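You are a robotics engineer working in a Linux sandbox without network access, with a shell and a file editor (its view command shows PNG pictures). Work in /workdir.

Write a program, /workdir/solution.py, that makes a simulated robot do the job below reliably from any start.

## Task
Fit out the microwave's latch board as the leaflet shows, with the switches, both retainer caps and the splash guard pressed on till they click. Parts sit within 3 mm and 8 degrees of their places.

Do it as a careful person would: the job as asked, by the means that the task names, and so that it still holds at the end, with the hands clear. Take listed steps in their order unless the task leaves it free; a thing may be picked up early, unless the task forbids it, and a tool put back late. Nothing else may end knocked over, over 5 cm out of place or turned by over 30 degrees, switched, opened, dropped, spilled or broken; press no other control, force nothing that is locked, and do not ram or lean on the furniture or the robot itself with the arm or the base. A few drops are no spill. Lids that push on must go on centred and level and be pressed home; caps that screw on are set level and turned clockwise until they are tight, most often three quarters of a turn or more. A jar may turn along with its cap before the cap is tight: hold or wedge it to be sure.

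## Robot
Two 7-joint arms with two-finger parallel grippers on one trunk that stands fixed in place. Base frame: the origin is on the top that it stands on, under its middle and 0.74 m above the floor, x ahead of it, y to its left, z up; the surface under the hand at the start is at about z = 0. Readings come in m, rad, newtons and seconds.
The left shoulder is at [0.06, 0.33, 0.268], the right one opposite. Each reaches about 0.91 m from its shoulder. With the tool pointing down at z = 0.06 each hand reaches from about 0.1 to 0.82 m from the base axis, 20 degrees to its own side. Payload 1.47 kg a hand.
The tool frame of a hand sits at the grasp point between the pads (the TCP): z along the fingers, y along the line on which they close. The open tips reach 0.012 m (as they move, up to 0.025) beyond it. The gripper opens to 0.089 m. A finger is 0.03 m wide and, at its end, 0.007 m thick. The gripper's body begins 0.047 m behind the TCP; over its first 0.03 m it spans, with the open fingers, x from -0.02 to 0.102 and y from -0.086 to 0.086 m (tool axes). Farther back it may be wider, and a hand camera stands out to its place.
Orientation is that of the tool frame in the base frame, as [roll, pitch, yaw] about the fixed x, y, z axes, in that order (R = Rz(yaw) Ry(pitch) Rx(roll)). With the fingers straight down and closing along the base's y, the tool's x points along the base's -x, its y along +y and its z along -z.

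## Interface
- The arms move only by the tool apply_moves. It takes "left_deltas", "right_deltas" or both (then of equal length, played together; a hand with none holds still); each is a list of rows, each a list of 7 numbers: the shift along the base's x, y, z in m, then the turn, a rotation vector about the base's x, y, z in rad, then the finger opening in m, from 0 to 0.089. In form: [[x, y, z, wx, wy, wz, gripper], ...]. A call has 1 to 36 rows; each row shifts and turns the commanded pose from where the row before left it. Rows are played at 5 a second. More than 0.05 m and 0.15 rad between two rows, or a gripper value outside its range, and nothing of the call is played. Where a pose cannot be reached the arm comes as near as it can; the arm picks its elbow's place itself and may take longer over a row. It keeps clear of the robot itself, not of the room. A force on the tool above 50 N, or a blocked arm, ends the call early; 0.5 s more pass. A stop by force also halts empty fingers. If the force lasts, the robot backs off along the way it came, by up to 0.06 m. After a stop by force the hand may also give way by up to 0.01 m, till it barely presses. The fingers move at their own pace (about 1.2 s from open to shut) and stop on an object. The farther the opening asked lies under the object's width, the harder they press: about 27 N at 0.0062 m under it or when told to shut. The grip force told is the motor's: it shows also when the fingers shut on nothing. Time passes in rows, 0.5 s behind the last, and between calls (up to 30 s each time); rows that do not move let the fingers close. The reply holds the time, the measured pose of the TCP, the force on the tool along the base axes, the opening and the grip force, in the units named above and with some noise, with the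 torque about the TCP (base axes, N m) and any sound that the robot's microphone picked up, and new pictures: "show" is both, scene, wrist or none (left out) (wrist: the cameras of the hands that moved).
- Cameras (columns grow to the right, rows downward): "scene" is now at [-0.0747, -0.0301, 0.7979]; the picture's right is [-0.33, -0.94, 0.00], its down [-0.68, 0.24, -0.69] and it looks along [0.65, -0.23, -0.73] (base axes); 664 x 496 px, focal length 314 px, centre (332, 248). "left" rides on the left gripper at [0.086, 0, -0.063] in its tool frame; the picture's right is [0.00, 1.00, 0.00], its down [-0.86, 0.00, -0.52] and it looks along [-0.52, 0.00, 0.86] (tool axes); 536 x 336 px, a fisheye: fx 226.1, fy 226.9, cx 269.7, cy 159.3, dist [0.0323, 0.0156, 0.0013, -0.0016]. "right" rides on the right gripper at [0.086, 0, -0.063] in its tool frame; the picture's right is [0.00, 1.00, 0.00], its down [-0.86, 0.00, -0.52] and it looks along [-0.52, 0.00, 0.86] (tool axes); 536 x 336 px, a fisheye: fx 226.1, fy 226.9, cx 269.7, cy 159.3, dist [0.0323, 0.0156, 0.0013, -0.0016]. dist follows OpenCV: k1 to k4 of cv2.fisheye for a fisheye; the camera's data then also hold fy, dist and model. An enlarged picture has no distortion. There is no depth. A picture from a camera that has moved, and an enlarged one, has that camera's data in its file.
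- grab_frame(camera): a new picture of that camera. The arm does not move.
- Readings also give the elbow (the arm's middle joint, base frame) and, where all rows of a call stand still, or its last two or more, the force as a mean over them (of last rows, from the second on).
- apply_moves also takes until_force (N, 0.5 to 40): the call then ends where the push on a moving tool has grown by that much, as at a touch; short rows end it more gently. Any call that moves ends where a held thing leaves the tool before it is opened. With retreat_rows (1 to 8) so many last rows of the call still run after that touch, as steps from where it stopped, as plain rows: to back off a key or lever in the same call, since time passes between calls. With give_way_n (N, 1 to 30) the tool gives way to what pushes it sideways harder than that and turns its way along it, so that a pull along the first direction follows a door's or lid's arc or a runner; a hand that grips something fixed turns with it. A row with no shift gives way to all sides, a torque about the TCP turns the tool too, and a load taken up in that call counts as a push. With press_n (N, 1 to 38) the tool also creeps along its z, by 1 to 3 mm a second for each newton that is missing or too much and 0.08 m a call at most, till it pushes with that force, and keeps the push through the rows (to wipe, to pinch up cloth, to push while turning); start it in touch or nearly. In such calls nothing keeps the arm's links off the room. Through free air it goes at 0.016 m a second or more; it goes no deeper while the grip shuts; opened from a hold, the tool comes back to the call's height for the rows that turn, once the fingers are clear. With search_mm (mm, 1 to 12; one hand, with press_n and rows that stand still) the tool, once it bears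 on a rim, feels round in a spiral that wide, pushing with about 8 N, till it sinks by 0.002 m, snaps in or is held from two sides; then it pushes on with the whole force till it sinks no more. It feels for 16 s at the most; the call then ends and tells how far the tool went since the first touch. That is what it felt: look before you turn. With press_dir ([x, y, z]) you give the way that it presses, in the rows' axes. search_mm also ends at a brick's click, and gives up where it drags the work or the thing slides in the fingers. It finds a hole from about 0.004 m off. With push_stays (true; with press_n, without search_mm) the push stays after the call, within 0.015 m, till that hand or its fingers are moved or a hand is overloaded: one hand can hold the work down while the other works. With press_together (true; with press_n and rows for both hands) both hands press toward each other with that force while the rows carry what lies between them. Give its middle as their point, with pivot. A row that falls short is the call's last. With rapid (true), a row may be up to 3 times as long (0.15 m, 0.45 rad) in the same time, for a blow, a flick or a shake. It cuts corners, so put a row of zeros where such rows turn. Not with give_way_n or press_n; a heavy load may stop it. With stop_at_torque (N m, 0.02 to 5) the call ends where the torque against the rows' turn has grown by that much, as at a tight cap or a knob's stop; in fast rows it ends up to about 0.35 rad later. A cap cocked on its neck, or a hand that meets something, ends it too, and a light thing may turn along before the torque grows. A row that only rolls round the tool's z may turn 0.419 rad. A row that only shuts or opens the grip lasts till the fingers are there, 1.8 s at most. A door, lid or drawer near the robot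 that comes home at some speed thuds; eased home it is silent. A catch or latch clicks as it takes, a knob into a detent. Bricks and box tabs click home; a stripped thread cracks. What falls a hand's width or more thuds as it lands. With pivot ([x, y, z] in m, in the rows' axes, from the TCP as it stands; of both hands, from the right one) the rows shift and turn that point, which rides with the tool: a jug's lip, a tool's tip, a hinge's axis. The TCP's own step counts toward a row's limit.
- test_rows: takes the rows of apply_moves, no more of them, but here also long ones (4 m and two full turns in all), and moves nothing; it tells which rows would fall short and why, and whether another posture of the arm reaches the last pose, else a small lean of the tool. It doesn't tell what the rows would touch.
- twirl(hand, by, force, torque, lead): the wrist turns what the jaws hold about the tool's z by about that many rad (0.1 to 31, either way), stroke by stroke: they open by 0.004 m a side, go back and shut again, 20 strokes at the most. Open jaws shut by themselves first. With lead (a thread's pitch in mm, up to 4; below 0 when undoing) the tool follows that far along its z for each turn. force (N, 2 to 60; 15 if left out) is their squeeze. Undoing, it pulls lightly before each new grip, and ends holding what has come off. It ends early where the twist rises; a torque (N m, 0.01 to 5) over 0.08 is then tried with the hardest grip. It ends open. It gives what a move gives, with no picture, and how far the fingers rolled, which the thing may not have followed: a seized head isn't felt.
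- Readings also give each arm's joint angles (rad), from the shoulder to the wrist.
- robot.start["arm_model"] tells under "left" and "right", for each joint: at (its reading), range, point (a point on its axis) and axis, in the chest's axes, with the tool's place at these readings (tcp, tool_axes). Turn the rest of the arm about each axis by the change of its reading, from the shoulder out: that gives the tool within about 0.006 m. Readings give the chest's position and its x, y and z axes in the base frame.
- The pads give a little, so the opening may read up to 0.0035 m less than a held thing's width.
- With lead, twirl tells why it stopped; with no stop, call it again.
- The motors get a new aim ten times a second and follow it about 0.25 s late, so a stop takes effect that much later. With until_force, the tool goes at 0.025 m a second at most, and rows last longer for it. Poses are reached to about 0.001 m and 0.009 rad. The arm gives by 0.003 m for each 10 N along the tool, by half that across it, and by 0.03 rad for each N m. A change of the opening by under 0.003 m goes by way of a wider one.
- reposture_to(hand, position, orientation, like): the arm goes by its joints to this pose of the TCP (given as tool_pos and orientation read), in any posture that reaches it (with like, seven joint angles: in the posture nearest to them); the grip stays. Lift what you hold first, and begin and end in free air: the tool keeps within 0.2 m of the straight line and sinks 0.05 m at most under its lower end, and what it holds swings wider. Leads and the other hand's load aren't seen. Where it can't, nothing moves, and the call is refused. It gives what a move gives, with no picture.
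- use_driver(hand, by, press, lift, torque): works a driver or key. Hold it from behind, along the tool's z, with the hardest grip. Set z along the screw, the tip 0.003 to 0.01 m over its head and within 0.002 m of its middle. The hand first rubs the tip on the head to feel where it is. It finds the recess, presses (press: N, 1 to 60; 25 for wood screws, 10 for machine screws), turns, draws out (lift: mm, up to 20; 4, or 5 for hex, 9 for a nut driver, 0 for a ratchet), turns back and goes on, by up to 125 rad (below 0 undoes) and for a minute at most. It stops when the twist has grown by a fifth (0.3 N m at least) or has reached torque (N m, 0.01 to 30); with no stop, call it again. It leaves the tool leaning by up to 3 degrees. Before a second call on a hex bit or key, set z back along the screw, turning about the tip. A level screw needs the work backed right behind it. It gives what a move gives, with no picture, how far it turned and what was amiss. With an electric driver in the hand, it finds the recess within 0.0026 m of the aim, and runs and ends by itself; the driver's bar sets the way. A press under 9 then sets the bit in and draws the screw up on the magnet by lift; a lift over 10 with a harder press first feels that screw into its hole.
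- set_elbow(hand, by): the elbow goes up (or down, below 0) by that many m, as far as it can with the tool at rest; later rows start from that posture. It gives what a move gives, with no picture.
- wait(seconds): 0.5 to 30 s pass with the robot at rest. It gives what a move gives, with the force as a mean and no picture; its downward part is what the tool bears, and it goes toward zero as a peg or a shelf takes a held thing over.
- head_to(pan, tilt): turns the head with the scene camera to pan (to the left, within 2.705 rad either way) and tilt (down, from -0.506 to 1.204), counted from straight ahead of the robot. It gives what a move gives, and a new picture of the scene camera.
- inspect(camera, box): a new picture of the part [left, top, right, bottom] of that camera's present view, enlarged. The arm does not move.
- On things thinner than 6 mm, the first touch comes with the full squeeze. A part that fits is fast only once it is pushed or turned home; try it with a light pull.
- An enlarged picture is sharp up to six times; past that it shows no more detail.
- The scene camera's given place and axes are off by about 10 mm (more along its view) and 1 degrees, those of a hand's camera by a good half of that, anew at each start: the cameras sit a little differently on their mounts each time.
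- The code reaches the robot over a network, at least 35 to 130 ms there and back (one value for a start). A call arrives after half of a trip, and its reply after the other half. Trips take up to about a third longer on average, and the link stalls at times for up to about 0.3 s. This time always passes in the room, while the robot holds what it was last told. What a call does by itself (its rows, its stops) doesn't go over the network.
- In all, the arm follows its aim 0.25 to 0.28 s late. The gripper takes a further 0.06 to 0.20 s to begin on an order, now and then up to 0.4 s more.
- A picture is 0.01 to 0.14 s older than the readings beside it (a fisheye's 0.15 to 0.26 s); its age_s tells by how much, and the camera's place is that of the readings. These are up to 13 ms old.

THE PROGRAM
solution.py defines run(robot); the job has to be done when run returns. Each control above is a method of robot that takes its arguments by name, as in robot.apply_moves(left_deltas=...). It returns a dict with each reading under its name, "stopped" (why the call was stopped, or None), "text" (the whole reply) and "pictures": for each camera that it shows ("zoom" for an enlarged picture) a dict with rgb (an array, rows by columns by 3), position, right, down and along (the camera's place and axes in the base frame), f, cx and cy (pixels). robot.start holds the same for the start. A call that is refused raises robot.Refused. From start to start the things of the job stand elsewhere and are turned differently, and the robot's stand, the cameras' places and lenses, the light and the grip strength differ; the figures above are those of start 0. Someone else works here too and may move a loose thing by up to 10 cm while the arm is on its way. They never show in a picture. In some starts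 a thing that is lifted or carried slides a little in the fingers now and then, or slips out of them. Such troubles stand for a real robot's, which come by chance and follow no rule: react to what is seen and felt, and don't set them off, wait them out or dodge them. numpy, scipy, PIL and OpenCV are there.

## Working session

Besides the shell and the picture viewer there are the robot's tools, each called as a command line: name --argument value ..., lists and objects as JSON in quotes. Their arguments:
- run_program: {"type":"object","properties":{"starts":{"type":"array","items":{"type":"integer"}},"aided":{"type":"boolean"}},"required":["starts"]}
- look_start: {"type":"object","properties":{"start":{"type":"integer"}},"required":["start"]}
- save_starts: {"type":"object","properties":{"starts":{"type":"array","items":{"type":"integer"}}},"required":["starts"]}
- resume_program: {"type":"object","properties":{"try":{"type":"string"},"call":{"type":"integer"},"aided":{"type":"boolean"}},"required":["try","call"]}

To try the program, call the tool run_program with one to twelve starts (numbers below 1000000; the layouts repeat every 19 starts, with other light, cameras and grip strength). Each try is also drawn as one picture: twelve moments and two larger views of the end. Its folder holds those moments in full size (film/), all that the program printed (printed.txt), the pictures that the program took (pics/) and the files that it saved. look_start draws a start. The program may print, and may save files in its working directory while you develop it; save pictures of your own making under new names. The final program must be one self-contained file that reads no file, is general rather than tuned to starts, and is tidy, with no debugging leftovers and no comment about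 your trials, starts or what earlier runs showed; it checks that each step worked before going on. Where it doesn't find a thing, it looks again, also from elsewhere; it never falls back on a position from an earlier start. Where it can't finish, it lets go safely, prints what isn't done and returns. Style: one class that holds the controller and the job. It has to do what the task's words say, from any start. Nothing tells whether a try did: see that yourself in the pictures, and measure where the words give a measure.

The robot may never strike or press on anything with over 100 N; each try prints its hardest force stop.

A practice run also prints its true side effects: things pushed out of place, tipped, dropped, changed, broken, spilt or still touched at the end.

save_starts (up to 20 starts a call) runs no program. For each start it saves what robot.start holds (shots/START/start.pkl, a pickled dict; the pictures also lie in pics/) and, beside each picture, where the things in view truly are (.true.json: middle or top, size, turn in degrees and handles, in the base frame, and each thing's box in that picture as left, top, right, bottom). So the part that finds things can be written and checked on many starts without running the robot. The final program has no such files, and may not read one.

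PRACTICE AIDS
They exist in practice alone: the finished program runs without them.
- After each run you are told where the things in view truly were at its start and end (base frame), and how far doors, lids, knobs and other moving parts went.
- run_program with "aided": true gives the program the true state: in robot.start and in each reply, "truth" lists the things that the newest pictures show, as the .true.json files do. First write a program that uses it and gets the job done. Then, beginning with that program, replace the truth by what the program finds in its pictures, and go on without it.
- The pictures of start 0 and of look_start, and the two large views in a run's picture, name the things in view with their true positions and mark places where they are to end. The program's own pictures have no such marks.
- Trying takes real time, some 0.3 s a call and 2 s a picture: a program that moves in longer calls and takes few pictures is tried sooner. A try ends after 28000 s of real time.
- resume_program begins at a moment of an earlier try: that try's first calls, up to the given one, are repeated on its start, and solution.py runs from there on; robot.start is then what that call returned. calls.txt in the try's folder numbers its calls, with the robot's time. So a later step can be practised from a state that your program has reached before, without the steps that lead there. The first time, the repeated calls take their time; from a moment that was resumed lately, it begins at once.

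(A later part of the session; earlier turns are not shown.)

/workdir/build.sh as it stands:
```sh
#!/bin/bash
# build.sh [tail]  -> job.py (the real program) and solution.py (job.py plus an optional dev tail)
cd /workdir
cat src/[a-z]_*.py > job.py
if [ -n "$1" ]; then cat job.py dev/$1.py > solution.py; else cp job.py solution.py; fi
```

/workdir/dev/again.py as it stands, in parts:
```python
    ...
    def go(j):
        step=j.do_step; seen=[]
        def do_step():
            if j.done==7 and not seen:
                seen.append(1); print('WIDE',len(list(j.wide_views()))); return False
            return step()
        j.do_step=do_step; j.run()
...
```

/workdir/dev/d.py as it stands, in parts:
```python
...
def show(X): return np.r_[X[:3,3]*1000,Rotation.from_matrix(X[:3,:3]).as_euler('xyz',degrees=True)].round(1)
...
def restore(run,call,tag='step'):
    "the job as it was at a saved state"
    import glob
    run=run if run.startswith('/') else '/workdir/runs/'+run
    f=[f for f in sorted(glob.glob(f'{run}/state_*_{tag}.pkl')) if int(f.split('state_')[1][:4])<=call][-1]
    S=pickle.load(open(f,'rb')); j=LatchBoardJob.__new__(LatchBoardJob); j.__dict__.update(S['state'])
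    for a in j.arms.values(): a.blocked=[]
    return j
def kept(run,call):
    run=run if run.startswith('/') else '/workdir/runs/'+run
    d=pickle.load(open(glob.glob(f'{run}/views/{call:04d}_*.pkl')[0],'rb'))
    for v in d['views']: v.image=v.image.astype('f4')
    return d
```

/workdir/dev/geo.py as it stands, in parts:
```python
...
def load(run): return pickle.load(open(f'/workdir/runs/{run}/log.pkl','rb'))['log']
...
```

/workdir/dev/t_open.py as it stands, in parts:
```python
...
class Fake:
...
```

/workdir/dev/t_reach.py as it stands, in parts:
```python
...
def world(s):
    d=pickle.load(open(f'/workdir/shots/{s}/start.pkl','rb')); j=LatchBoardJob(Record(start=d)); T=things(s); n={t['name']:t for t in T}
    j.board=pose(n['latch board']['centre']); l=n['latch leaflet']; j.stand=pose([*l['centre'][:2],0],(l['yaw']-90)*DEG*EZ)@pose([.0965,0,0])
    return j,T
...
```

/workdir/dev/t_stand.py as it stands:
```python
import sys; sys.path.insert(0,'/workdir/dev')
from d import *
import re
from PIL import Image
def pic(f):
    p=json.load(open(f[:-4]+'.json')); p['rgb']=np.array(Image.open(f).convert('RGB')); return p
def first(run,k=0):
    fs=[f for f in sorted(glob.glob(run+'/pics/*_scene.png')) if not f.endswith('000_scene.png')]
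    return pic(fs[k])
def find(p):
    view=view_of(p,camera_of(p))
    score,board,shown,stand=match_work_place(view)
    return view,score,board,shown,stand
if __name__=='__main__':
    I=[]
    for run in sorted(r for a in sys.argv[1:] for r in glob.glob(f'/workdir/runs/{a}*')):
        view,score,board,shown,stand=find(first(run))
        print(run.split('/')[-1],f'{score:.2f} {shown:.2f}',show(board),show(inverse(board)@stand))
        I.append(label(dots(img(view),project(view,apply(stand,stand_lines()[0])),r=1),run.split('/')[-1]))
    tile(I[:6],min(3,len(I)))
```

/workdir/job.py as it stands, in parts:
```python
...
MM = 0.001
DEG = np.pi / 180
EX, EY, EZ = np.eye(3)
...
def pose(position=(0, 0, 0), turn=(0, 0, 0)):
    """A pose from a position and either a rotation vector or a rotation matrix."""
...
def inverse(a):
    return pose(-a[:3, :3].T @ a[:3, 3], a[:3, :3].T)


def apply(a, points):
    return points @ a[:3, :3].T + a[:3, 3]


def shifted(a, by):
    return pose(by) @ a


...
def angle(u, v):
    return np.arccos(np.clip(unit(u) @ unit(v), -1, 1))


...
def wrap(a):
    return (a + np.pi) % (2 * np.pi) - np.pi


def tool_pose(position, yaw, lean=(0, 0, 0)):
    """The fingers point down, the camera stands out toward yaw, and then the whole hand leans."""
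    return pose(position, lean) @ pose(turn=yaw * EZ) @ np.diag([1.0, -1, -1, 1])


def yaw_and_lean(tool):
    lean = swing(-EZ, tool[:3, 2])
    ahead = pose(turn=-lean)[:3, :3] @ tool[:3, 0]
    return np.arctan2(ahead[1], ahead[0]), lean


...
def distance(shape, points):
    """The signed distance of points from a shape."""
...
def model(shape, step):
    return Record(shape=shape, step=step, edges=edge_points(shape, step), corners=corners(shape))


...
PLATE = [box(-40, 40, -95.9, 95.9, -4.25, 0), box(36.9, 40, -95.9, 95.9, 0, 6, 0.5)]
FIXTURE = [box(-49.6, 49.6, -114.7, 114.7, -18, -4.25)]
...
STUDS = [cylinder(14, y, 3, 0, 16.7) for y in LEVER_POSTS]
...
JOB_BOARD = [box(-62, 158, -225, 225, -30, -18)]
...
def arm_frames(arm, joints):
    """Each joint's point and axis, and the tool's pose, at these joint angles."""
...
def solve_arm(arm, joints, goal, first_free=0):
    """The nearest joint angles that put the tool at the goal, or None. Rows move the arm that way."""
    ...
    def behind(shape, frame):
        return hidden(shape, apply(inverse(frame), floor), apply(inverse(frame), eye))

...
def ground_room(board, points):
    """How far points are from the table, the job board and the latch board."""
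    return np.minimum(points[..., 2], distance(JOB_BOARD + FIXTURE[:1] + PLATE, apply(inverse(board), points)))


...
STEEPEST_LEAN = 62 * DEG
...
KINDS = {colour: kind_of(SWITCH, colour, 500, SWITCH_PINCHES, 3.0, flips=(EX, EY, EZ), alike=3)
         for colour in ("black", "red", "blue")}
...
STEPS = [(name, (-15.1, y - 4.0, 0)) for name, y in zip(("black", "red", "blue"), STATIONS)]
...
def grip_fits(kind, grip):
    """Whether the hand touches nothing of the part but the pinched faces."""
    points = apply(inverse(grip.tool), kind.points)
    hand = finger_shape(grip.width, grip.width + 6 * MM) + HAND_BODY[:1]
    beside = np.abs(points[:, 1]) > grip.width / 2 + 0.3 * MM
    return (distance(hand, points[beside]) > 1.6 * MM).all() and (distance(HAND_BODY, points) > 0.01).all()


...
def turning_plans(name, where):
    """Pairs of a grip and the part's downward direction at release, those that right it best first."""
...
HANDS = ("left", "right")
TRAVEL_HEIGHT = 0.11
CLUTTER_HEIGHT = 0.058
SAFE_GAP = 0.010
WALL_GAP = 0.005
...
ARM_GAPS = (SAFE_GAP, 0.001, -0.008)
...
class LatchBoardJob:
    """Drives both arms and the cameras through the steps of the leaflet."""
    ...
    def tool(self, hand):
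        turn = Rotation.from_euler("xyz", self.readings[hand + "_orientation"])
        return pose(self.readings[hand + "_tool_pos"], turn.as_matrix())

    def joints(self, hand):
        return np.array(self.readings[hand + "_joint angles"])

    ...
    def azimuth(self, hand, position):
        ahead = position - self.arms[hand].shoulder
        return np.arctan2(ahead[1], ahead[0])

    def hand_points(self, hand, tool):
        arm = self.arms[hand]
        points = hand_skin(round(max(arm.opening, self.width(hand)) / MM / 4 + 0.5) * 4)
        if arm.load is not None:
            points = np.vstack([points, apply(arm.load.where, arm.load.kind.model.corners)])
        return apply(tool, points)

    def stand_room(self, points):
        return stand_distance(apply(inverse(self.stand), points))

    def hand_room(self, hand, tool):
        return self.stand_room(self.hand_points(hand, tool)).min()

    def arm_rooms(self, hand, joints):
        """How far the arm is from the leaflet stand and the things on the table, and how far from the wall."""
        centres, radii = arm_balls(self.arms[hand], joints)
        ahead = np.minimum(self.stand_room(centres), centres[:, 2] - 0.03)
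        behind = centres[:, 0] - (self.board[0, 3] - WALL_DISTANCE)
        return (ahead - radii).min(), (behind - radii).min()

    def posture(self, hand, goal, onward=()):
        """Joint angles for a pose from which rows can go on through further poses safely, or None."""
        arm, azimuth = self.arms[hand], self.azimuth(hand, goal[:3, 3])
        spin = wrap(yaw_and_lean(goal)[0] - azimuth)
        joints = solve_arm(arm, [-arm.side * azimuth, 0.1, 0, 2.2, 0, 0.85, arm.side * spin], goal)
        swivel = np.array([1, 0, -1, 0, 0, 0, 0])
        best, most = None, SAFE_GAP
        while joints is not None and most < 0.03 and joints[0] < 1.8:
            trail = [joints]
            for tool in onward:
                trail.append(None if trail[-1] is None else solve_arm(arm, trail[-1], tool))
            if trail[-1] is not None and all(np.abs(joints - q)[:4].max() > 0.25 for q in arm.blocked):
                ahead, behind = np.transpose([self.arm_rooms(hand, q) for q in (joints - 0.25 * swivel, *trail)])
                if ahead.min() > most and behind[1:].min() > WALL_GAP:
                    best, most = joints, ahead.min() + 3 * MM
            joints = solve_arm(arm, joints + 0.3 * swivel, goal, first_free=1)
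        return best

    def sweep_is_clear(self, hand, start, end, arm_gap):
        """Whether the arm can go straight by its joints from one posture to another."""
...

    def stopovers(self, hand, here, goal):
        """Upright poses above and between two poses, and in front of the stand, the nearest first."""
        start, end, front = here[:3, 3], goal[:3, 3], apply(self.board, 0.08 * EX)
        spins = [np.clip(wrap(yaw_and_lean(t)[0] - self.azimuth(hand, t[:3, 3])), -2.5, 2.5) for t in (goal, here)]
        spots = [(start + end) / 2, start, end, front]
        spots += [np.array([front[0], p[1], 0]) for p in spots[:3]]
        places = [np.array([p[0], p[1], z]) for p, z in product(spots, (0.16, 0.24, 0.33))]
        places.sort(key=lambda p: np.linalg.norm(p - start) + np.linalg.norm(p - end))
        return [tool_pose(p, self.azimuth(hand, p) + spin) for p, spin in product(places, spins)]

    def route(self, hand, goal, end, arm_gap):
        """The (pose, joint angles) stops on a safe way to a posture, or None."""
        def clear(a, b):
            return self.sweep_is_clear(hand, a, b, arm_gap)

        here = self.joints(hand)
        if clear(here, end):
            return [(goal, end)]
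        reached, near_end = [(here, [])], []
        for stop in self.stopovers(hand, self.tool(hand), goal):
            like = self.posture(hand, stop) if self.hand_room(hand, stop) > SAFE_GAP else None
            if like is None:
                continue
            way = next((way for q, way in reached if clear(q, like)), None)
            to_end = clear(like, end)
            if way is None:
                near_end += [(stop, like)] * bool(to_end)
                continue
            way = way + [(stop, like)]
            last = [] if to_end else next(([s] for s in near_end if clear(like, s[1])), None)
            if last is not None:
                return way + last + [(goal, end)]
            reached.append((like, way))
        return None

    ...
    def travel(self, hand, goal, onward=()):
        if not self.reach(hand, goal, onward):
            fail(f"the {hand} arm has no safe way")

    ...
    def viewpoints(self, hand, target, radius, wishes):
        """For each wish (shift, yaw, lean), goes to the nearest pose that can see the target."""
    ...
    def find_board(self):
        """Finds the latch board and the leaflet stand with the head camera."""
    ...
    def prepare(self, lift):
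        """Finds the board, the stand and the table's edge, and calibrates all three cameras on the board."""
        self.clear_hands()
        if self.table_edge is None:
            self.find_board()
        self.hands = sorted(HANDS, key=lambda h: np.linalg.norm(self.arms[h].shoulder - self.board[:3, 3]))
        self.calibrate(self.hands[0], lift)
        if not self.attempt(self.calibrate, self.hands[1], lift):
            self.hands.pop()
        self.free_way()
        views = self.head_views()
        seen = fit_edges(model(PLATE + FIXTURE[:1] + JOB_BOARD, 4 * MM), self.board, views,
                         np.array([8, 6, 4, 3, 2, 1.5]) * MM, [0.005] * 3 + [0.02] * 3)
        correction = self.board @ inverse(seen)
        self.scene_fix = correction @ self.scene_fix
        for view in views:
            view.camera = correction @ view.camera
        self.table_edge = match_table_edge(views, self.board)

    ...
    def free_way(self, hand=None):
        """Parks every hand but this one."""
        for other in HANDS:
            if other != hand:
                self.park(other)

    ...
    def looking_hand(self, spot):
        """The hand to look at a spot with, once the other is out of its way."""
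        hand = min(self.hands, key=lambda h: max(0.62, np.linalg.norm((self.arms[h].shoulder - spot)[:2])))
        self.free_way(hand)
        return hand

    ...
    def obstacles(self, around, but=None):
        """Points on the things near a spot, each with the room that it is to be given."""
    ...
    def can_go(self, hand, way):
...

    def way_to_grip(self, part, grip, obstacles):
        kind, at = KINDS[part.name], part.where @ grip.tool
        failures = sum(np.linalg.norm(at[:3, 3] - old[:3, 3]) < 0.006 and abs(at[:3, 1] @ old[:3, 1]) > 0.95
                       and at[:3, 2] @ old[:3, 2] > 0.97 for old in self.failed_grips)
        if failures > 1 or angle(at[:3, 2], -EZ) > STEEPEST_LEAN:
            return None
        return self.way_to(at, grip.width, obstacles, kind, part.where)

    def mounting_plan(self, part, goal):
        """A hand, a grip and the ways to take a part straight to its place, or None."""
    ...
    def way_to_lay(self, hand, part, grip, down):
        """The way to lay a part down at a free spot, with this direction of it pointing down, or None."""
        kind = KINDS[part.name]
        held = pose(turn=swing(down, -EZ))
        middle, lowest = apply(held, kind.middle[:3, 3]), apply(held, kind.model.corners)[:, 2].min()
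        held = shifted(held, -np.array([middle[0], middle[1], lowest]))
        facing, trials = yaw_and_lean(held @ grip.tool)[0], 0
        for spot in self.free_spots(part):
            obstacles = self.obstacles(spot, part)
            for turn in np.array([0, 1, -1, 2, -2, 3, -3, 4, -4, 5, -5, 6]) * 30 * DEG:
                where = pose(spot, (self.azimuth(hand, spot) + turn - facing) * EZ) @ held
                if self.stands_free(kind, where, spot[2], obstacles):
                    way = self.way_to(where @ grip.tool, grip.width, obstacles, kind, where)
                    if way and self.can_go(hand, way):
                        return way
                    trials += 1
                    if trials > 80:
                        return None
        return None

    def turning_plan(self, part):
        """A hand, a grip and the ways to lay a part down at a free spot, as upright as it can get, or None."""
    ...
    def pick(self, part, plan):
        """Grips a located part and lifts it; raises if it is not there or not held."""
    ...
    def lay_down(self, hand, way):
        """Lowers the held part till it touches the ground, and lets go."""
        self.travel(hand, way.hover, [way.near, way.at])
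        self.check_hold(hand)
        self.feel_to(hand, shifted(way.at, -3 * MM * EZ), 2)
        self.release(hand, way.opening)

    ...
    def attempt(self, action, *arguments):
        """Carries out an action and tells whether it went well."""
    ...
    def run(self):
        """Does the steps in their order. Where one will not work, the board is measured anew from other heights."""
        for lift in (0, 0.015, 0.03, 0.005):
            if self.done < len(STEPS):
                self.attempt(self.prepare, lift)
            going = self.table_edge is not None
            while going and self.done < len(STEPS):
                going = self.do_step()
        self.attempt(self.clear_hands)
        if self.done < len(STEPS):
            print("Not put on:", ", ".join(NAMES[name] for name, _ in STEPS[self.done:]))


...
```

```bash
cd /workdir && python - <<'E'
import glob
def sub(f,a,b):
    s=open(f).read(); assert s.count(a)==1,(f,a,s.count(a)); open(f,'w').write(s.replace(a,b))
def anysub(a,b):
    F=[f for f in glob.glob('src/*.py') if a in open(f).read()]; assert len(F)==1,(a,F); sub(F[0],a,b)
anysub('''        if self.table_edge is None:
            self.find_board()
''','''        self.find_board()
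''')
anysub('''        """Does the steps in their order. Where one will not work, the board is measured anew from other heights."""
        for lift in (0, 0.015, 0.03, 0.005):
            if self.done < len(STEPS):
                self.attempt(self.prepare, lift)
            going = self.table_edge is not None
''','''        """Does the steps in their order, in up to four goes. A board that is still bare is measured anew in each."""
        for lift in (0, 0.015, 0.03, 0.005):
            going = self.done > 0 or self.attempt(self.prepare, lift)
''')
E
./build.sh; cd dev; cat > t_noway.py <<'E'
from d import *
import job
r='031_start311'; L=pickle.load(open(f'/workdir/runs/{r}/log.pkl','rb'))
j=restore(r,383); part=kept(r,383)['part']; j.parts=[part]; j.failed_grips=[]
j.readings=[o for n,k,o in L[:384] if 'left_tool_pos' in o][-1]
for wall in(.547,9):
    job.WALL_DISTANCE=wall
    p=j.turning_plan(part); h=p.hand; w=p.pick; j.arms[h].opening=w.opening
    e=j.posture(h,w.hover,[w.near,w.at]); print(h,j.joints(h),e,show(w.hover),j.arm_rooms(h,e),j.hand_room(h,w.hover),j.hand_points(h,w.hover)[:,2].min())
    print([ (lambda R:R and len(R))(j.route(h,w.hover,e,g)) for g in ARM_GAPS])
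    for s in j.stopovers(h,j.tool(h),w.hover)[:8]:
        q=j.posture(h,s)
        if q is None: continue
        way=np.linspace(q,e,20); T=[arm_frames(j.arms[h],x)[2] for x in way]
        R=np.array([[*j.arm_rooms(h,x),j.hand_room(h,t),j.hand_points(h,t)[:,2].min()-CLUTTER_HEIGHT] for x,t in zip(way,T)])
        tr=np.array([t[:3,3] for t in T]); print(s[:3,3],q,R.min(0)*1000,'stray',np.linalg.norm(tr[:,None]-np.linspace(tr[0],tr[-1],20),axis=2).min(1).max().round(3),tr[:,2].min().round(3))
E
python t_noway.py
```

```text
left [ 0.63  0.1  -0.16  2.29  0.02  0.75 -2.12] [ 1.28  0.78 -0.92  2.88 -0.32 -1.41  0.57] [432.9 138.8  91.9 180.  -59.  -31.9] (np.float64(0.02650157570831116), np.float64(0.12333089214444137)) 0.0652429439189183 0.06586091886024298
[None, None, None]
[0.45 0.13 0.16] [ 0.77 -0.04 -0.3   2.29 -0.01  0.89 -0.07] [ 20.07 123.33  65.19 -53.21] stray 0.091 0.037
[0.45 0.13 0.16] [ 0.77 -0.03 -0.3   2.29 -0.01  0.89 -2.09] [ 20.07 123.33  65.19 -56.69] stray 0.091 0.036
[0.46 0.13 0.16] [ 0.77  0.01 -0.3   2.24  0.    0.89 -0.08] [ 20.59 123.33  65.19 -54.2 ] stray 0.097 0.036
[0.46 0.13 0.16] [ 0.77  0.01 -0.3   2.24  0.    0.89 -2.1 ] [ 20.59 123.33  65.19 -57.47] stray 0.097 0.036
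[0.43 0.13 0.16] [ 0.79 -0.08 -0.3   2.33 -0.03  0.88 -0.06] [ 19.36 123.33  65.19 -52.42] stray 0.084 0.037
[0.43 0.13 0.16] [ 0.79 -0.08 -0.3   2.33 -0.03  0.88 -2.08] [ 19.36 123.33  65.19 -56.1 ] stray 0.084 0.037
[0.43 0.14 0.16] [ 0.77 -0.08 -0.3   2.34 -0.03  0.88 -0.06] [ 19.53 123.33  65.19 -52.28] stray 0.084 0.037
[0.43 0.14 0.16] [ 0.77 -0.08 -0.3   2.34 -0.03  0.88 -2.07] [ 19.53 123.33  65.19 -55.99] stray 0.084 0.037
left [ 0.63  0.1  -0.16  2.29  0.02  0.75 -2.12] [ 1.28  0.78 -0.92  2.88 -0.32 -1.41  0.57] [432.9 138.8  91.9 180.  -59.  -31.9] (np.float64(0.02650157570831116), np.float64(8.57633089214444)) 0.0652429439189183 0.06586091886024298
[None, None, None]
[0.45 0.13 0.16] [ 0.77 -0.04 -0.3   2.29 -0.01  0.89 -0.07] [  20.07 8576.33   65.19  -53.21] stray 0.091 0.037
[0.45 0.13 0.16] [ 0.77 -0.03 -0.3   2.29 -0.01  0.89 -2.09] [  20.07 8576.33   65.19  -56.69] stray 0.091 0.036
[0.46 0.13 0.16] [ 0.77  0.01 -0.3   2.24  0.    0.89 -0.08] [  20.59 8576.33   65.19  -54.2 ] stray 0.097 0.036
[0.46 0.13 0.16] [ 0.77  0.01 -0.3   2.24  0.    0.89 -2.1 ] [  20.59 8576.33   65.19  -57.47] stray 0.097 0.036
[0.43 0.13 0.16] [ 0.79 -0.08 -0.3   2.33 -0.03  0.88 -0.06] [  19.36 8576.33   65.19  -52.42] stray 0.084 0.037
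[0.43 0.13 0.16] [ 0.79 -0.08 -0.3   2.33 -0.03  0.88 -2.08] [  19.36 8576.33   65.19  -56.1 ] stray 0.084 0.037
[0.43 0.14 0.16] [ 0.77 -0.08 -0.3   2.34 -0.03  0.88 -0.06] [  19.53 8576.33   65.19  -52.28] stray 0.084 0.037
[0.43 0.14 0.16] [ 0.77 -0.08 -0.3   2.34 -0.03  0.88 -2.07] [  19.53 8576.33   65.19  -55.99] stray 0.084 0.037
```

```bash
cd /workdir && cp job.py dev/job_pre.py && python - <<'E'
import glob
def sub(f,a,b):
    s=open(f).read(); assert s.count(a)==1,(f,a,s.count(a)); open(f,'w').write(s.replace(a,b))
def anysub(a,b):
    F=[f for f in glob.glob('src/*.py') if a in open(f).read()]; assert len(F)==1,(a,F); sub(F[0],a,b)
anysub('''        """Upright poses above and between two poses, and in front of the stand, the nearest first."""''',
'''        """Upright poses above and between two poses and before the stand, the nearest first; then leaning ones."""''')
anysub('''        return [tool_pose(p, self.azimuth(hand, p) + spin) for p, spin in product(places, spins)]
''','''        stops = [tool_pose(p, self.azimuth(hand, p) + spin) for p, spin in product(places, spins)]
        for share, lift, tool in product((0.7, 1.0, 0.4), (0.05, 0.12), (goal, here)):
            yaw, lean = yaw_and_lean(tool)
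            if np.linalg.norm(lean) > 20 * DEG:
                stops.append(tool_pose(tool[:3, 3] + lift * EZ, yaw, share * lean))
        return stops
''')
anysub('''        """Joint angles for a pose from which rows can go on through further poses safely, or None."""''',
'''        """Joint angles for a pose from which rows can go on through further poses safely, or None.

        The elbow may end up swivelled out a little less than asked, so that is allowed for.
        """''')
anysub('''                if ahead.min() > most and behind[1:].min() > WALL_GAP:
                    best, most = joints, ahead.min() + 3 * MM
''','''                if ahead.min() > most and behind[1:].min() > WALL_GAP:
                    short = solve_arm(arm, joints - 0.1 * swivel, goal, first_free=1)
                    if short is None or self.arm_rooms(hand, short)[1] > WALL_GAP:
                        best, most = joints, ahead.min() + 3 * MM
''')
E
./build.sh; awk 'length>118' job.py; cd dev; python t_noway.py | grep -v stray; cat > t_routes.py <<'E'
"random lying parts: look, pick, lay down, park with a kinematic stand-in"
import os,sys; os.environ['OMP_NUM_THREADS']=os.environ['OPENBLAS_NUM_THREADS']='1'
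from t_open import *
import job
if os.environ.get('OLD'):
    import job_pre; LatchBoardJob.stopovers=job_pre.LatchBoardJob.stopovers
def one(n):
    rng=np.random.default_rng(n); s=n%19
    j,_=world(s); j.robot=Fake(j); j.table_edge=j.board@pose([.253,0,-.03])
    j.hands=sorted(HANDS,key=lambda h:np.linalg.norm(j.arms[h].shoulder-j.board[:3,3])); j.look=lambda *a:1
    name=rng.choice(['cap','cap','red','yellow']); kind=KINDS[name]
    while True:
        p=j.board[:3,3]+[rng.uniform(-.08,.22),rng.uniform(-.33,.33),0]; p[2]=0
        R=pose(turn=rng.uniform(0,6.3)*EZ)@pose(turn=rng.choice([np.pi,np.pi/2 if name!='yellow' else np.pi])*EY)
        w=shifted(R,p); C=apply(w,kind.model.corners); w=shifted(w,-C[:,2].min()*EZ); C=apply(w,kind.model.corners)
        on=ground_room(j.board,C*[1,1,0]+.011*EZ)<0
        if on.all(): w=shifted(w,.012*EZ); C=apply(w,kind.model.corners)
        elif on.any(): continue
        if ground_room(j.board,C+.002*EZ).min()>.0015 and j.stand_room(C).min()>.04: break
    spot=apply(w,kind.middle[:3,3]); part=Record(name=name,where=w,spot=spot,outline=spot[None],colour=name); j.parts=[part]; t=time.time(); st='look'
    try:
        j.free_way(); hand=j.looking_hand(spot)
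        k=len(list(j.viewpoints(hand,spot,.035,[((TRAVEL_HEIGHT-spot[2])*EZ,yaw,0*EZ) for yaw in(-2.1,0,2.1)])))
        P=j.turning_plan(part)
        if not P: return n,s,name,spot,'NOPLAN'
        h=P.hand; st=f'pick lean {angle(P.pick.at[:3,2],-EZ)/DEG:.0f}'; j.free_way(h); j.arms[h].opening=P.pick.opening; j.readings[h+'_gripper_width']=P.grip.width
        j.travel(h,P.pick.hover,[P.pick.near,P.pick.at]); j.arms[h].load=Record(kind=kind,where=inverse(P.grip.tool))
        st=f'put lean {angle(P.put.at[:3,2],-EZ)/DEG:.0f}'; j.rise=lambda h:0; j.travel(h,P.put.hover,[P.put.near,P.put.at]); j.arms[h].load=None
        st='park'; j.free_way()
    except RuntimeError as e: return n,s,name,spot,'FAIL '+st
    return (n,s,name,spot,f'views {k}') if k<3 else None
if __name__=='__main__':
    from multiprocessing import Pool
    with Pool(2) as P:
        for r in P.imap(one,range(int(sys.argv[1]),int(sys.argv[2]))):
            if r: print(*r,flush=True)
E
echo old; time OLD=1 timeout 270 python t_routes.py 0 110; echo new; time timeout 270 python t_routes.py 0 110
```

```text
left [ 0.63  0.1  -0.16  2.29  0.02  0.75 -2.12] [ 1.28  0.78 -0.92  2.88 -0.32 -1.41  0.57] [432.9 138.8  91.9 180.  -59.  -31.9] (np.float64(0.02650157570831116), np.float64(0.12333089214444137)) 0.0652429439189183 0.06586091886024298
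[3, 2, 2]
left [ 0.63  0.1  -0.16  2.29  0.02  0.75 -2.12] [ 1.28  0.78 -0.92  2.88 -0.32 -1.41  0.57] [432.9 138.8  91.9 180.  -59.  -31.9] (np.float64(0.02650157570831116), np.float64(8.57633089214444)) 0.0652429439189183 0.06586091886024298
[3, 2, 2]
old
25 6 red [ 0.6  -0.21  0.01] FAIL pick lean 50
43 5 red [ 0.29 -0.28  0.01] FAIL put lean 60
86 10 yellow [0.38 0.22 0.02] FAIL put lean 50
96 1 yellow [0.49 0.08 0.02] FAIL put lean 50
new
real	2m58.993s
user	5m18.896s
sys	0m0.753s

real	2m11.719s
user	4m11.746s
sys	0m0.569s
```

```bash
cd /workdir/dev; time timeout 570 python t_routes.py 110 480
```

```text
176 5 cap [0.32 0.32 0.01] FAIL put lean 60
252 5 yellow [0.57 0.32 0.  ] FAIL put lean 50
385 5 yellow [0.55 0.22 0.  ] FAIL put lean 50
404 5 yellow [0.53 0.28 0.  ] FAIL put lean 50
405 6 cap [0.39 0.02 0.02] NOPLAN
real	7m40.563s
user	14m47.807s
sys	0m1.061s
```

```bash
cd /workdir/dev; python t_replan.py 019 020 026 031 | awk -F'|' '{split($2,a," "); split($3,b," "); if (a[1]!=b[1] || a[4]!=b[4] || b[1]=="NONE") print}'; timeout 400 python t_open.py 100:200 | cut -c1-60
```

```text
/020_start23 blue [0.28 0.44 0.01] tilt 0 | mount left lean 0 weak 0.10 0s | turn left lean 10 weak 0.17 6s
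/020_start37 cap [0.28 0.4  0.01] tilt 0 | mount left lean 0 weak 0.10 0s | turn left lean 10 weak 0.17 10s
026_start137 blue [0.28 0.44 0.01] tilt 0 | mount left lean 0 weak 0.10 0s | turn left lean 10 weak 0.17 4s
026_start137 blue [0.32 0.42 0.01] tilt 180 | turn left lean 10 weak 0.17 1s | turn left lean 50 weak 0.22 2s
031_start327 blue [0.28 0.44 0.01] tilt 0 | mount left lean 0 weak 0.10 0s | turn left lean 10 weak 0.17 4s
031_start341 cap [0.28 0.4  0.01] tilt 0 | mount left lean 0 weak 0.10 0s | turn left lean 10 weak 0.17 9s
112 17 r3 l3  0 9 1 [112, 1] [array([0.46, 0.21, 0.3 ]), arr
116 2 r3 l3  0 9 3 [113, 3] [array([0.45, 0.2 , 0.3 ]), arra
118 4 l3 r3  0 9 13 [46, 30] [array([ 0.79, -0.73, -0.68]), 
125 11 r3 l3  0 11 4 [93, 4] [array([0.77, 0.1 , 0.1 ]), arr
137 4 l3 r3  0 10 10 [83, 64] [array([ 1.39, -0.81, -0.73]),
168 16 r3 l3  0 9 2 [104, 2] [array([0.58, 0.16, 0.13]), arr
173 2 r3 l3  0 9 -6 [94, -6] [array([0.76, 0.06, 0.09]), arr
175 4 l3 r3  0 9 12 [79, 22] [array([ 1.26, -0.72, -1.02]), 
176 5 l3 r3  0 9 -2 [15, -2] [array([-0.34, -0.14,  0.15]), 
182 11 r3 l3  0 11 4 [101, 4] [array([0.62, 0.25, 0.14]), ar
100 starts, failed 0
```

```bash
cd /workdir/dev; cat > t_r2.py <<'E'
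from t_routes import *
T=LatchBoardJob.travel
def travel(j,h,goal,onward=()):
    try: T(j,h,goal,onward)
    except RuntimeError:
        e=j.posture(h,goal,onward); print(h,j.joints(h),e,show(goal),np.array(j.arm_rooms(h,e))*1000,j.hand_room(h,goal),j.hand_points(h,goal)[:,2].min(),j.hand_points(h,j.tool(h))[:,2].min())
        for s in j.stopovers(h,j.tool(h),goal)[-12:]:
            q=j.posture(h,s)
            if q is None: print('  none',show(s)); continue
            way=np.linspace(q,e,20); TT=[arm_frames(j.arms[h],x)[2] for x in way]
            R=np.array([[*j.arm_rooms(h,x),j.hand_room(h,t),j.hand_points(h,t)[:,2].min()-CLUTTER_HEIGHT] for x,t in zip(way,TT)])
            tr=np.array([t[:3,3] for t in TT]); print('  ',s[:3,3],q,(R.min(0)*1000).round(),'stray',np.linalg.norm(tr[:,None]-np.linspace(tr[0],tr[-1],20),axis=2).min(1).max().round(3),j.sweep_is_clear(h,q,e,.001),j.sweep_is_clear(h,j.joints(h),q,.001))
        raise
LatchBoardJob.travel=travel
TP=LatchBoardJob.turning_plan
def tp(j,part):
    o=TP(j,part)
    if not o:
        print('NOPLAN',show(inverse(j.board)@part.where)); obs=j.obstacles(part.spot,part); P=turning_plans(part.name,part.where)
        W=[(t,j.way_to_grip(part,t.grip,obs)) for t in P]; W=[(t,w) for t,w in W if w]; print(len(P),len(W),sum(any(j.can_go(h,w) for h in HANDS) for t,w in W), sum(grip_fits(KINDS[part.name],t.grip) for t,w in W))
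    return o
LatchBoardJob.turning_plan=tp
for n in sys.argv[1:]: print(one(int(n)))
E
python t_r2.py 252 176 405
```

```text
left [-0.25  0.65 -0.02  1.58  0.54  1.42  0.67] [ 1.46  0.4  -1.09  2.99 -0.33 -0.99  0.43] [420.  148.3  98.3 180.  -50.  -27.4] [ 25.72 120.41] 0.0697852212275712 0.063 0.063
   [0.42 0.15 0.15] [ 0.49 -0.31 -0.02  2.93  0.02 -0.08 -0.03] [ 13. 115.  70. -20.] stray 0.021 False False
   [0.58 0.35 0.14] [ 0.43  0.6  -0.8   1.66  0.76  1.49  0.57] [ 26. 120.  70. -36.] stray 0.094 False False
   [0.42 0.15 0.22] [ 0.47 -0.55 -0.01  2.84  0.01  0.24 -0.02] [ 17.  58.  70. -13.] stray 0.021 False True
   [0.58 0.35 0.21] [ 0.43  0.52 -0.83  1.56  0.7   1.62  0.65] [ 26. 120.  70. -18.] stray 0.128 False True
   [0.42 0.15 0.15] [ 0.54 -0.13 -0.08  3.05 -0.01 -0.65 -0.01] [  5. 120.  68.  -6.] stray 0.013 False False
   [0.58 0.35 0.14] [ 0.06  0.63 -0.43  1.52  0.72  1.61  0.6 ] [ 23. 120.  70. -67.] stray 0.114 False True
   [0.42 0.15 0.22] [ 0.49 -0.52 -0.03  3.03  0.02 -0.24 -0.03] [11. 67. 70. -3.] stray 0.019 False True
   [0.58 0.35 0.21] [ 0.06  0.56 -0.46  1.44  0.7   1.75  0.68] [ 25. 120.  70. -43.] stray 0.151 False True
   [0.42 0.15 0.15] [ 0.47 -0.29 -0.    2.73  0.01  0.36 -0.02] [ 19. 119.  70. -34.] stray 0.034 False True
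   [0.58 0.35 0.14] [ 0.5   0.45 -0.73  1.8   0.56  1.23  0.7 ] [ 26. 120.  70. -28.] stray 0.069 False False
   [0.42 0.15 0.22] [ 0.47 -0.44 -0.    2.62  0.01  0.62 -0.01] [ 21.  83.  70. -24.] stray 0.03 False True
   [0.58 0.35 0.21] [ 0.49  0.37 -0.74  1.7   0.48  1.37  0.78] [ 26. 120.  70. -15.] stray 0.108 False True
(252, 5, np.str_('yellow'), array([0.57, 0.32, 0.  ]), 'FAIL put lean 50')
left [ 0.31 -0.36 -0.35  2.79 -0.    0.82 -0.82] [ 1.26  0.66 -0.78  2.94 -0.12 -1.33  0.47] [ 427.1  139.6   93.8 -178.7  -59.5  -28.1] [ 17.02 123.5 ] 0.048424577745710344 0.06307061672903408 0.063
   [0.43 0.14 0.33] [ 0.47 -0.21 -0.    1.97 -0.    1.38  0.  ] [  3. 123.  48. -40.] stray 0.105 False True
   [0.43 0.14 0.33] [ 0.47 -0.21 -0.    1.97 -0.    1.38 -0.76] [  3. 123.  48. -39.] stray 0.105 False True
   [0.43 0.32 0.33] [ 0.34 -0.37 -0.25  2.11 -0.09  1.4   0.09] [ 10.  94.  48. -29.] stray 0.117 False True
   [0.43 0.32 0.33] [ 0.34 -0.37 -0.25  2.11 -0.09  1.4  -0.67] [ 10.  94.  48. -29.] stray 0.117 False True
   [0.43 0.04 0.33] [ 0.66 -0.03 -0.    1.78 -0.    1.39  0.  ] [  0. 123.  48. -43.] stray 0.134 False True
   [0.43 0.04 0.33] [ 0.66 -0.03 -0.    1.78 -0.    1.39 -0.76] [  0. 123.  48. -43.] stray 0.134 False True
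   [0.43 0.14 0.14] [ 0.39 -0.21  0.09  2.96 -0.01 -0.34  0.02] [ -7. 123.  48. -15.] stray 0.017 False False
   [0.43 0.14 0.21] [ 0.46 -0.5   0.02  2.91 -0.03  0.    0.03] [-4. 70. 48. -5.] stray 0.024 False True
  none [ 427.1  139.6  143.8 -178.8  -59.5  -28.1]
   [0.43 0.14 0.21] [ 1.28 -0.36 -0.61  3.04  0.47 -0.72 -0.44] [-12. 110.  48.   5.] stray 0.019 False True
   [0.43 0.14 0.14] [ 0.47 -0.26  0.01  2.75 -0.02  0.23  0.02] [ -3. 123.  48. -31.] stray 0.037 False True
   [0.43 0.14 0.21] [ 0.48 -0.43  0.    2.66 -0.01  0.5   0.01] [ -1.  86.  48. -21.] stray 0.039 False True
(176, 5, np.str_('cap'), array([0.32, 0.32, 0.01]), 'FAIL put lean 60')
NOPLAN [-18.7 130.1 -10.6  42.   90.    0. ]
1206 0 0 0
(405, 6, np.str_('cap'), array([0.39, 0.02, 0.02]), 'NOPLAN')/workdir/dev/t_routes.py:24: UserWarning: Gimbal lock detected. Setting third angle to zero since it is not possible to uniquely determine all angles.
  P=j.turning_plan(part)
```

```bash
cd /workdir && python - <<'E'
import glob
def sub(f,a,b):
    s=open(f).read(); assert s.count(a)==1,(f,a,s.count(a)); open(f,'w').write(s.replace(a,b))
def anysub(a,b):
    F=[f for f in glob.glob('src/*.py') if a in open(f).read()]; assert len(F)==1,(a,F); sub(F[0],a,b)
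s=open('src/m_motion.py').read()
a=s.index('    def stopovers('); b=s.index('    def route(')
s=s[:a]+'''    def stopovers(self, hand, goal, end):
        """Poses to go by, with their joint angles: upright ones, the nearest first, then the two ends raised."""
        here, front = self.tool(hand), apply(self.board, 0.08 * EX)
        a, b = here[:3, 3], goal[:3, 3]
        spins = [np.clip(wrap(yaw_and_lean(t)[0] - self.azimuth(hand, t[:3, 3])), -2.5, 2.5) for t in (goal, here)]
        spots = [(a + b) / 2, a, b, front]
        spots += [np.array([front[0], p[1], 0]) for p in spots[:3]]
        places = [np.array([p[0], p[1], z]) for p, z in product(spots, (0.16, 0.24, 0.33))]
        places.sort(key=lambda p: np.linalg.norm(p - a) + np.linalg.norm(p - b))
        for place, spin in product(places, spins):
            stop = tool_pose(place, self.azimuth(hand, place) + spin)
            yield stop, self.posture(hand, stop)
        for lift, share in product((0.04, 0.08, 0.12), (1.0, 0.6)):
            for tool, joints in ((goal, end), (here, self.joints(hand))):
                yaw, lean = yaw_and_lean(tool)
                stop = tool_pose(tool[:3, 3] + lift * EZ, yaw, share * lean)
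                like = solve_arm(self.arms[hand], joints, stop)
                if like is not None and min(self.arm_rooms(hand, like)) > SAFE_GAP:
                    yield stop, like

'''+s[b:]
open('src/m_motion.py','w').write(s)
anysub('''        for stop in self.stopovers(hand, self.tool(hand), goal):
            like = self.posture(hand, stop) if self.hand_room(hand, stop) > SAFE_GAP else None
            if like is None:
                continue
''','''        for stop, like in self.stopovers(hand, goal, end):
            if like is None or self.hand_room(hand, stop) < SAFE_GAP:
                continue
''')
E
./build.sh; awk 'length>118' job.py; cd dev; python - <<'E' 2>&1 | grep -v -i gimbal
from t_routes import *
for n in (25,43,86,96,176,252,385,404): print(n,one(n),flush=True)
E
```

```text
25 None
43 None
86 None
96 None
176 (176, 5, np.str_('cap'), array([0.32, 0.32, 0.01]), 'FAIL put lean 60')
252 None
385 None
404 None
```

```bash
cd /workdir/dev; cat > t_drop.py <<'E'
"parts dropped on or beside the latch board: is there a plan?"
import os,sys; os.environ['OMP_NUM_THREADS']=os.environ['OPENBLAS_NUM_THREADS']='1'
from t_open import *
import warnings; warnings.simplefilter('ignore')
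def make(n,zone):
    rng=np.random.default_rng(n); s=n%19
    j,_=world(s); j.robot=Fake(j); j.table_edge=j.board@pose([.253,0,-.03])
    j.hands=sorted(HANDS,key=lambda h:np.linalg.norm(j.arms[h].shoulder-j.board[:3,3]))
    j.done=int(rng.integers(0,7)); name=STEPS[j.done][0]; kind=KINDS[name]
    fixed=[(PLATE+FIXTURE+STUDS+JOB_BOARD,j.board)]+[(KINDS[k].model.shape,w) for k,w in j.places()[:j.done]]
    def room(P): return min([P[:,2].min(),j.stand_room(P).min()-.001]+[distance(sh,apply(inverse(w),P)).min() for sh,w in fixed])
    while True:
        R=pose(turn=rng.uniform(0,6.3)*EZ)@pose(turn=rng.choice([0,0,np.pi]+[np.pi/2]*(name not in('yellow','green')))*EY)
        if zone=='plate': p,z=[rng.uniform(-.04,.04),rng.uniform(-.095,.095),0],.03
        else: p,z=[rng.uniform(-.06,.085),rng.uniform(-.15,.15),0],.012
        w=shifted(R@inverse(kind.middle),apply(j.board,np.array(p))); w=shifted(w,(z-apply(w,kind.model.corners)[:,2].min())*EZ)
        P=apply(w,kind.points)
        if room(P+.0005*EZ)>.0003 and (zone=='plate' or distance(FIXTURE,apply(inverse(j.board),P)).min()<.008): break
    spot=apply(w,kind.middle[:3,3]); part=Record(name=name,where=w,spot=spot,outline=spot[None],colour=name); j.parts=[part]
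    return j,part
def one(a):
    j,part=make(*a); t=time.time()
    r='M' if j.mounting_plan(part,j.places()[j.done][1]) else 'T' if j.turning_plan(part) else 'NONE'
    return r,a[0],j.done,part.name,show(inverse(j.board)@part.where@KINDS[part.name].middle),round(time.time()-t)
if __name__=='__main__':
    from multiprocessing import Pool
    from collections import Counter
    with Pool(2) as P:
        for zone in('plate','beside'):
            C=Counter()
            for r in P.imap(one,[(n,zone) for n in range(int(sys.argv[1]))]):
                C[r[0]]+=1
                if r[0]=='NONE': print(*r,flush=True)
            print(zone,C)
E
time timeout 500 python t_drop.py 100
```

```text
NONE 8 5 cap [ -1.7 -49.1   5.8   0.    0.   38.6] 15
NONE 25 3 yellow [   7.7   55.1    4.7    0.     0.  -164.5] 13
NONE 29 6 cap [ 27.4 -15.    7.4 -67.3  90.    0. ] 8
NONE 32 6 cap [ -3.2 -34.8   7.4  60.4  90.    0. ] 8
NONE 33 6 cap [  1.3 -49.    5.8   0.    0.   72.9] 16
NONE 41 4 green [   9.8    9.8    4.8 -180.     0.  -167.8] 8
NONE 69 0 black [  3.6 -11.9   5.  180.    0.   -8. ] 8
NONE 78 5 cap [ -1.5  24.4   7.4 179.3  90.    0. ] 9
NONE 86 6 cap [   9.2  -24.2    5.7 -180.     0.  -116.7] 19
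plate Counter({'T': 84, 'NONE': 9, 'M': 7})
NONE 25 3 yellow [ -57.7 -120.8  -13.2    0.     0.  -116.6] 5
NONE 81 0 black [ -53.5  124.8  -13.  -180.     0.   -79.6] 5
NONE 92 3 yellow [ -59.8 -116.4  -13.2    0.     0.  -125.6] 7
NONE 93 6 cap [-58.7 -19.6 -10.6 -63.6  90.    0. ] 5
beside Counter({'T': 79, 'M': 17, 'NONE': 4})
real	4m9.271s
user	8m3.886s
sys	0m1.021s
```

```bash
cd /workdir && sed -i 's/failed_grips/failed_poses/g' src/*.py dev/t_replan.py dev/t_noway.py && python - <<'E'
import glob
def sub(f,a,b):
    s=open(f).read(); assert s.count(a)==1,(f,a,s.count(a)); open(f,'w').write(s.replace(a,b))
def anysub(a,b):
    F=[f for f in glob.glob('src/*.py') if a in open(f).read()]; assert len(F)==1,(a,F); sub(F[0],a,b)
anysub('''    def way_to_grip(self, part, grip, obstacles):
        kind, at = KINDS[part.name], part.where @ grip.tool
        failures = sum(np.linalg.norm(at[:3, 3] - old[:3, 3]) < 0.006 and abs(at[:3, 1] @ old[:3, 1]) > 0.95
                       and at[:3, 2] @ old[:3, 2] > 0.97 for old in self.failed_poses)
        if failures > 1 or angle(at[:3, 2], -EZ) > STEEPEST_LEAN:
''','''    def failures(self, at):
        """How often gripping or laying down has gone wrong with the tool at about this pose."""
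        return sum(np.linalg.norm(at[:3, 3] - old[:3, 3]) < 0.006 and abs(at[:3, 1] @ old[:3, 1]) > 0.95
                   and at[:3, 2] @ old[:3, 2] > 0.97 for old in self.failed_poses)

    def way_to_grip(self, part, grip, obstacles):
        kind, at = KINDS[part.name], part.where @ grip.tool
        if self.failures(at) > 1 or angle(at[:3, 2], -EZ) > STEEPEST_LEAN:
''')
anysub('''                    if way and self.can_go(hand, way):
''','''                    if way and not self.failures(way.at) and self.can_go(hand, way):
''')
anysub('''        """Lowers the held part till it touches the ground, and lets go."""
        self.travel(hand, way.hover, [way.near, way.at])
''','''        """Lowers the held part till it touches the ground, and lets go."""
        self.failed_poses.append(way.at)
        self.travel(hand, way.hover, [way.near, way.at])
        self.failed_poses.pop()
''')
E
sed -i 's/for a in j.arms.values(): a.blocked=\[\]/j.failed_poses=[]\n    for a in j.arms.values(): a.blocked=[]/' dev/d.py
./build.sh; awk 'length>118' job.py; python dev/unused.py; diff dev/job_v027.py job.py; cd dev; timeout 250 python t_routes.py 500 620 2>&1 | grep -vi gimbal;  timeout 250 python t_open.py 100:200 | tail -1
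```

```text
meth __init__
func run
undefined []
259a260,262
> # The table stands against a wall, which is behind the robot and this far from the latch board's middle.
> WALL_DISTANCE = 0.547
> 
1010a1014
> WALL_GAP = 0.005
1029c1033
<         self.failed_grips, self.refused_sweeps = [], []
---
>         self.failed_poses, self.refused_sweeps = [], []
1040c1044,1045
<                 lens=robot.start["pictures"][hand], mount=CAMERA_MOUNT, zoom=1.0, opening=OPEN, load=None)
---
>                 lens=robot.start["pictures"][hand], mount=CAMERA_MOUNT, zoom=1.0, opening=OPEN, load=None,
>                 blocked=[])
1107,1108c1112,1113
<     def arm_room(self, hand, joints):
<         """How far the arm is from the leaflet stand and from the things on the table."""
---
>     def arm_rooms(self, hand, joints):
>         """How far the arm is from the leaflet stand and the things on the table, and how far from the wall."""
1110,1111c1115,1117
<         gaps = np.minimum(self.stand_room(centres), centres[:, 2] - 0.03)
<         return (gaps - radii).min()
---
>         ahead = np.minimum(self.stand_room(centres), centres[:, 2] - 0.03)
>         behind = centres[:, 0] - (self.board[0, 3] - WALL_DISTANCE)
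>         return (ahead - radii).min(), (behind - radii).min()
1114,1117c1120,1126
<         """Joint angles for a pose from which rows can go on through further poses safely, or None."""
<         arm, ahead = self.arms[hand], self.azimuth(hand, goal[:3, 3])
<         spin = wrap(yaw_and_lean(goal)[0] - ahead)
<         joints = solve_arm(arm, [-arm.side * ahead, 0.1, 0, 2.2, 0, 0.85, arm.side * spin], goal)
---
>         """Joint angles for a pose from which rows can go on through further poses safely, or None.
> 
>         The elbow may end up swivelled out a little less than asked, so that is allowed for.
>         """
>         arm, azimuth = self.arms[hand], self.azimuth(hand, goal[:3, 3])
>         spin = wrap(yaw_and_lean(goal)[0] - azimuth)
>         joints = solve_arm(arm, [-arm.side * azimuth, 0.1, 0, 2.2, 0, 0.85, arm.side * spin], goal)
1124,1127c1133,1138
<             if trail[-1] is not None:
<                 room = min(self.arm_room(hand, q) for q in (joints - 0.25 * swivel, *trail))
<                 if room > most:
<                     best, most = joints, room + 3 * MM
---
>             if trail[-1] is not None and all(np.abs(joints - q)[:4].max() > 0.25 for q in arm.blocked):
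>                 ahead, behind = np.transpose([self.arm_rooms(hand, q) for q in (joints - 0.25 * swivel, *trail)])
>                 if ahead.min() > most and behind[1:].min() > WALL_GAP:
>                     short = solve_arm(arm, joints - 0.1 * swivel, goal, first_free=1)
>                     if short is None or self.arm_rooms(hand, short)[1] > WALL_GAP:
>                         best, most = joints, ahead.min() + 3 * MM
1141c1152
<         rooms = np.array([[self.arm_room(hand, q), self.hand_room(hand, tool),
---
>         rooms = np.array([[*self.arm_rooms(hand, q), self.hand_room(hand, tool),
1144c1155
<         return (rooms >= np.minimum([arm_gap, SAFE_GAP, 4 * MM], rooms[[0, -1]].min(0) - 2 * MM)).all()
---
>         return (rooms >= np.minimum([arm_gap, WALL_GAP, SAFE_GAP, 4 * MM], rooms[[0, -1]].min(0) - 2 * MM)).all()
1146,1148c1157,1160
<     def stopovers(self, hand, here, goal):
<         """Upright poses above and between two poses, and in front of the stand, the nearest first."""
<         start, end, front = here[:3, 3], goal[:3, 3], apply(self.board, 0.08 * EX)
---
>     def stopovers(self, hand, goal, end):
>         """Poses to go by, with their joint angles: upright ones, the nearest first, then the two ends raised."""
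>         here, front = self.tool(hand), apply(self.board, 0.08 * EX)
>         a, b = here[:3, 3], goal[:3, 3]
1150c1162
<         spots = [(start + end) / 2, start, end, front]
---
>         spots = [(a + b) / 2, a, b, front]
1153,1154c1165,1175
<         places.sort(key=lambda p: np.linalg.norm(p - start) + np.linalg.norm(p - end))
<         return [tool_pose(p, self.azimuth(hand, p) + spin) for p, spin in product(places, spins)]
---
>         places.sort(key=lambda p: np.linalg.norm(p - a) + np.linalg.norm(p - b))
>         for place, spin in product(places, spins):
>             stop = tool_pose(place, self.azimuth(hand, place) + spin)
>             yield stop, self.posture(hand, stop)
>         for lift, share in product((0.04, 0.08, 0.12), (1.0, 0.6)):
>             for tool, joints in ((goal, end), (here, self.joints(hand))):
>                 yaw, lean = yaw_and_lean(tool)
>                 stop = tool_pose(tool[:3, 3] + lift * EZ, yaw, share * lean)
>                 like = solve_arm(self.arms[hand], joints, stop)
>                 if like is not None and min(self.arm_rooms(hand, like)) > SAFE_GAP:
>                     yield stop, like
1165,1167c1186,1187
<         for stop in self.stopovers(hand, self.tool(hand), goal):
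<             like = self.posture(hand, stop) if self.hand_room(hand, stop) > SAFE_GAP else None
<             if like is None:
---
>         for stop, like in self.stopovers(hand, goal, end):
>             if like is None or self.hand_room(hand, stop) < SAFE_GAP:
1203a1224,1225
>             if "blocked" in stopped:
>                 self.arms[hand].blocked.append(like)
1435a1458,1459
>             elif view := next(more, None):
>                 self.add_sightings([view], self.covers())
1437c1461,1462
<                 self.add_sightings([next(more, None) or fail("it is nowhere to be seen")], self.covers())
---
>                 self.troubles += 3
>                 fail("it is nowhere to be seen")
1480a1506,1510
>     def failures(self, at):
>         """How often gripping or laying down has gone wrong with the tool at about this pose."""
>         return sum(np.linalg.norm(at[:3, 3] - old[:3, 3]) < 0.006 and abs(at[:3, 1] @ old[:3, 1]) > 0.95
>                    and at[:3, 2] @ old[:3, 2] > 0.97 for old in self.failed_poses)
> 
1483,1485c1513
<         failures = sum(np.linalg.norm(at[:3, 3] - old[:3, 3]) < 0.006 and abs(at[:3, 1] @ old[:3, 1]) > 0.95
<                        and at[:3, 2] @ old[:3, 2] > 0.97 for old in self.failed_grips)
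<         if failures > 1 or angle(at[:3, 2], -EZ) > STEEPEST_LEAN:
---
>         if self.failures(at) > 1 or angle(at[:3, 2], -EZ) > STEEPEST_LEAN:
1545c1573
<                     if way and self.can_go(hand, way):
---
>                     if way and not self.failures(way.at) and self.can_go(hand, way):
1595c1623
<         self.failed_grips.append(way.at)
---
>         self.failed_poses.append(way.at)
1613c1641
<         self.failed_grips.pop()
---
>         self.failed_poses.pop()
1623a1652
>         self.failed_poses.append(way.at)
1624a1654
>         self.failed_poses.pop()
1742c1772
<         self.failed_grips.clear()
---
>         self.failed_poses.clear()
1787c1817
<         """Does the steps in their order. Where one will not work, all is measured anew from other heights."""
---
>         """Does the steps in their order, in up to four goes. A board that is still bare is measured anew in each."""
1789c1819
<             going = self.done < len(STEPS) and self.attempt(self.prepare, lift)
---
>             going = self.done > 0 or self.attempt(self.prepare, lift)
556 5 cap [ 0.32 -0.22  0.01] FAIL put lean 60
613 5 cap [0.48 0.34 0.01] FAIL put lean 60
100 starts, failed 0
```

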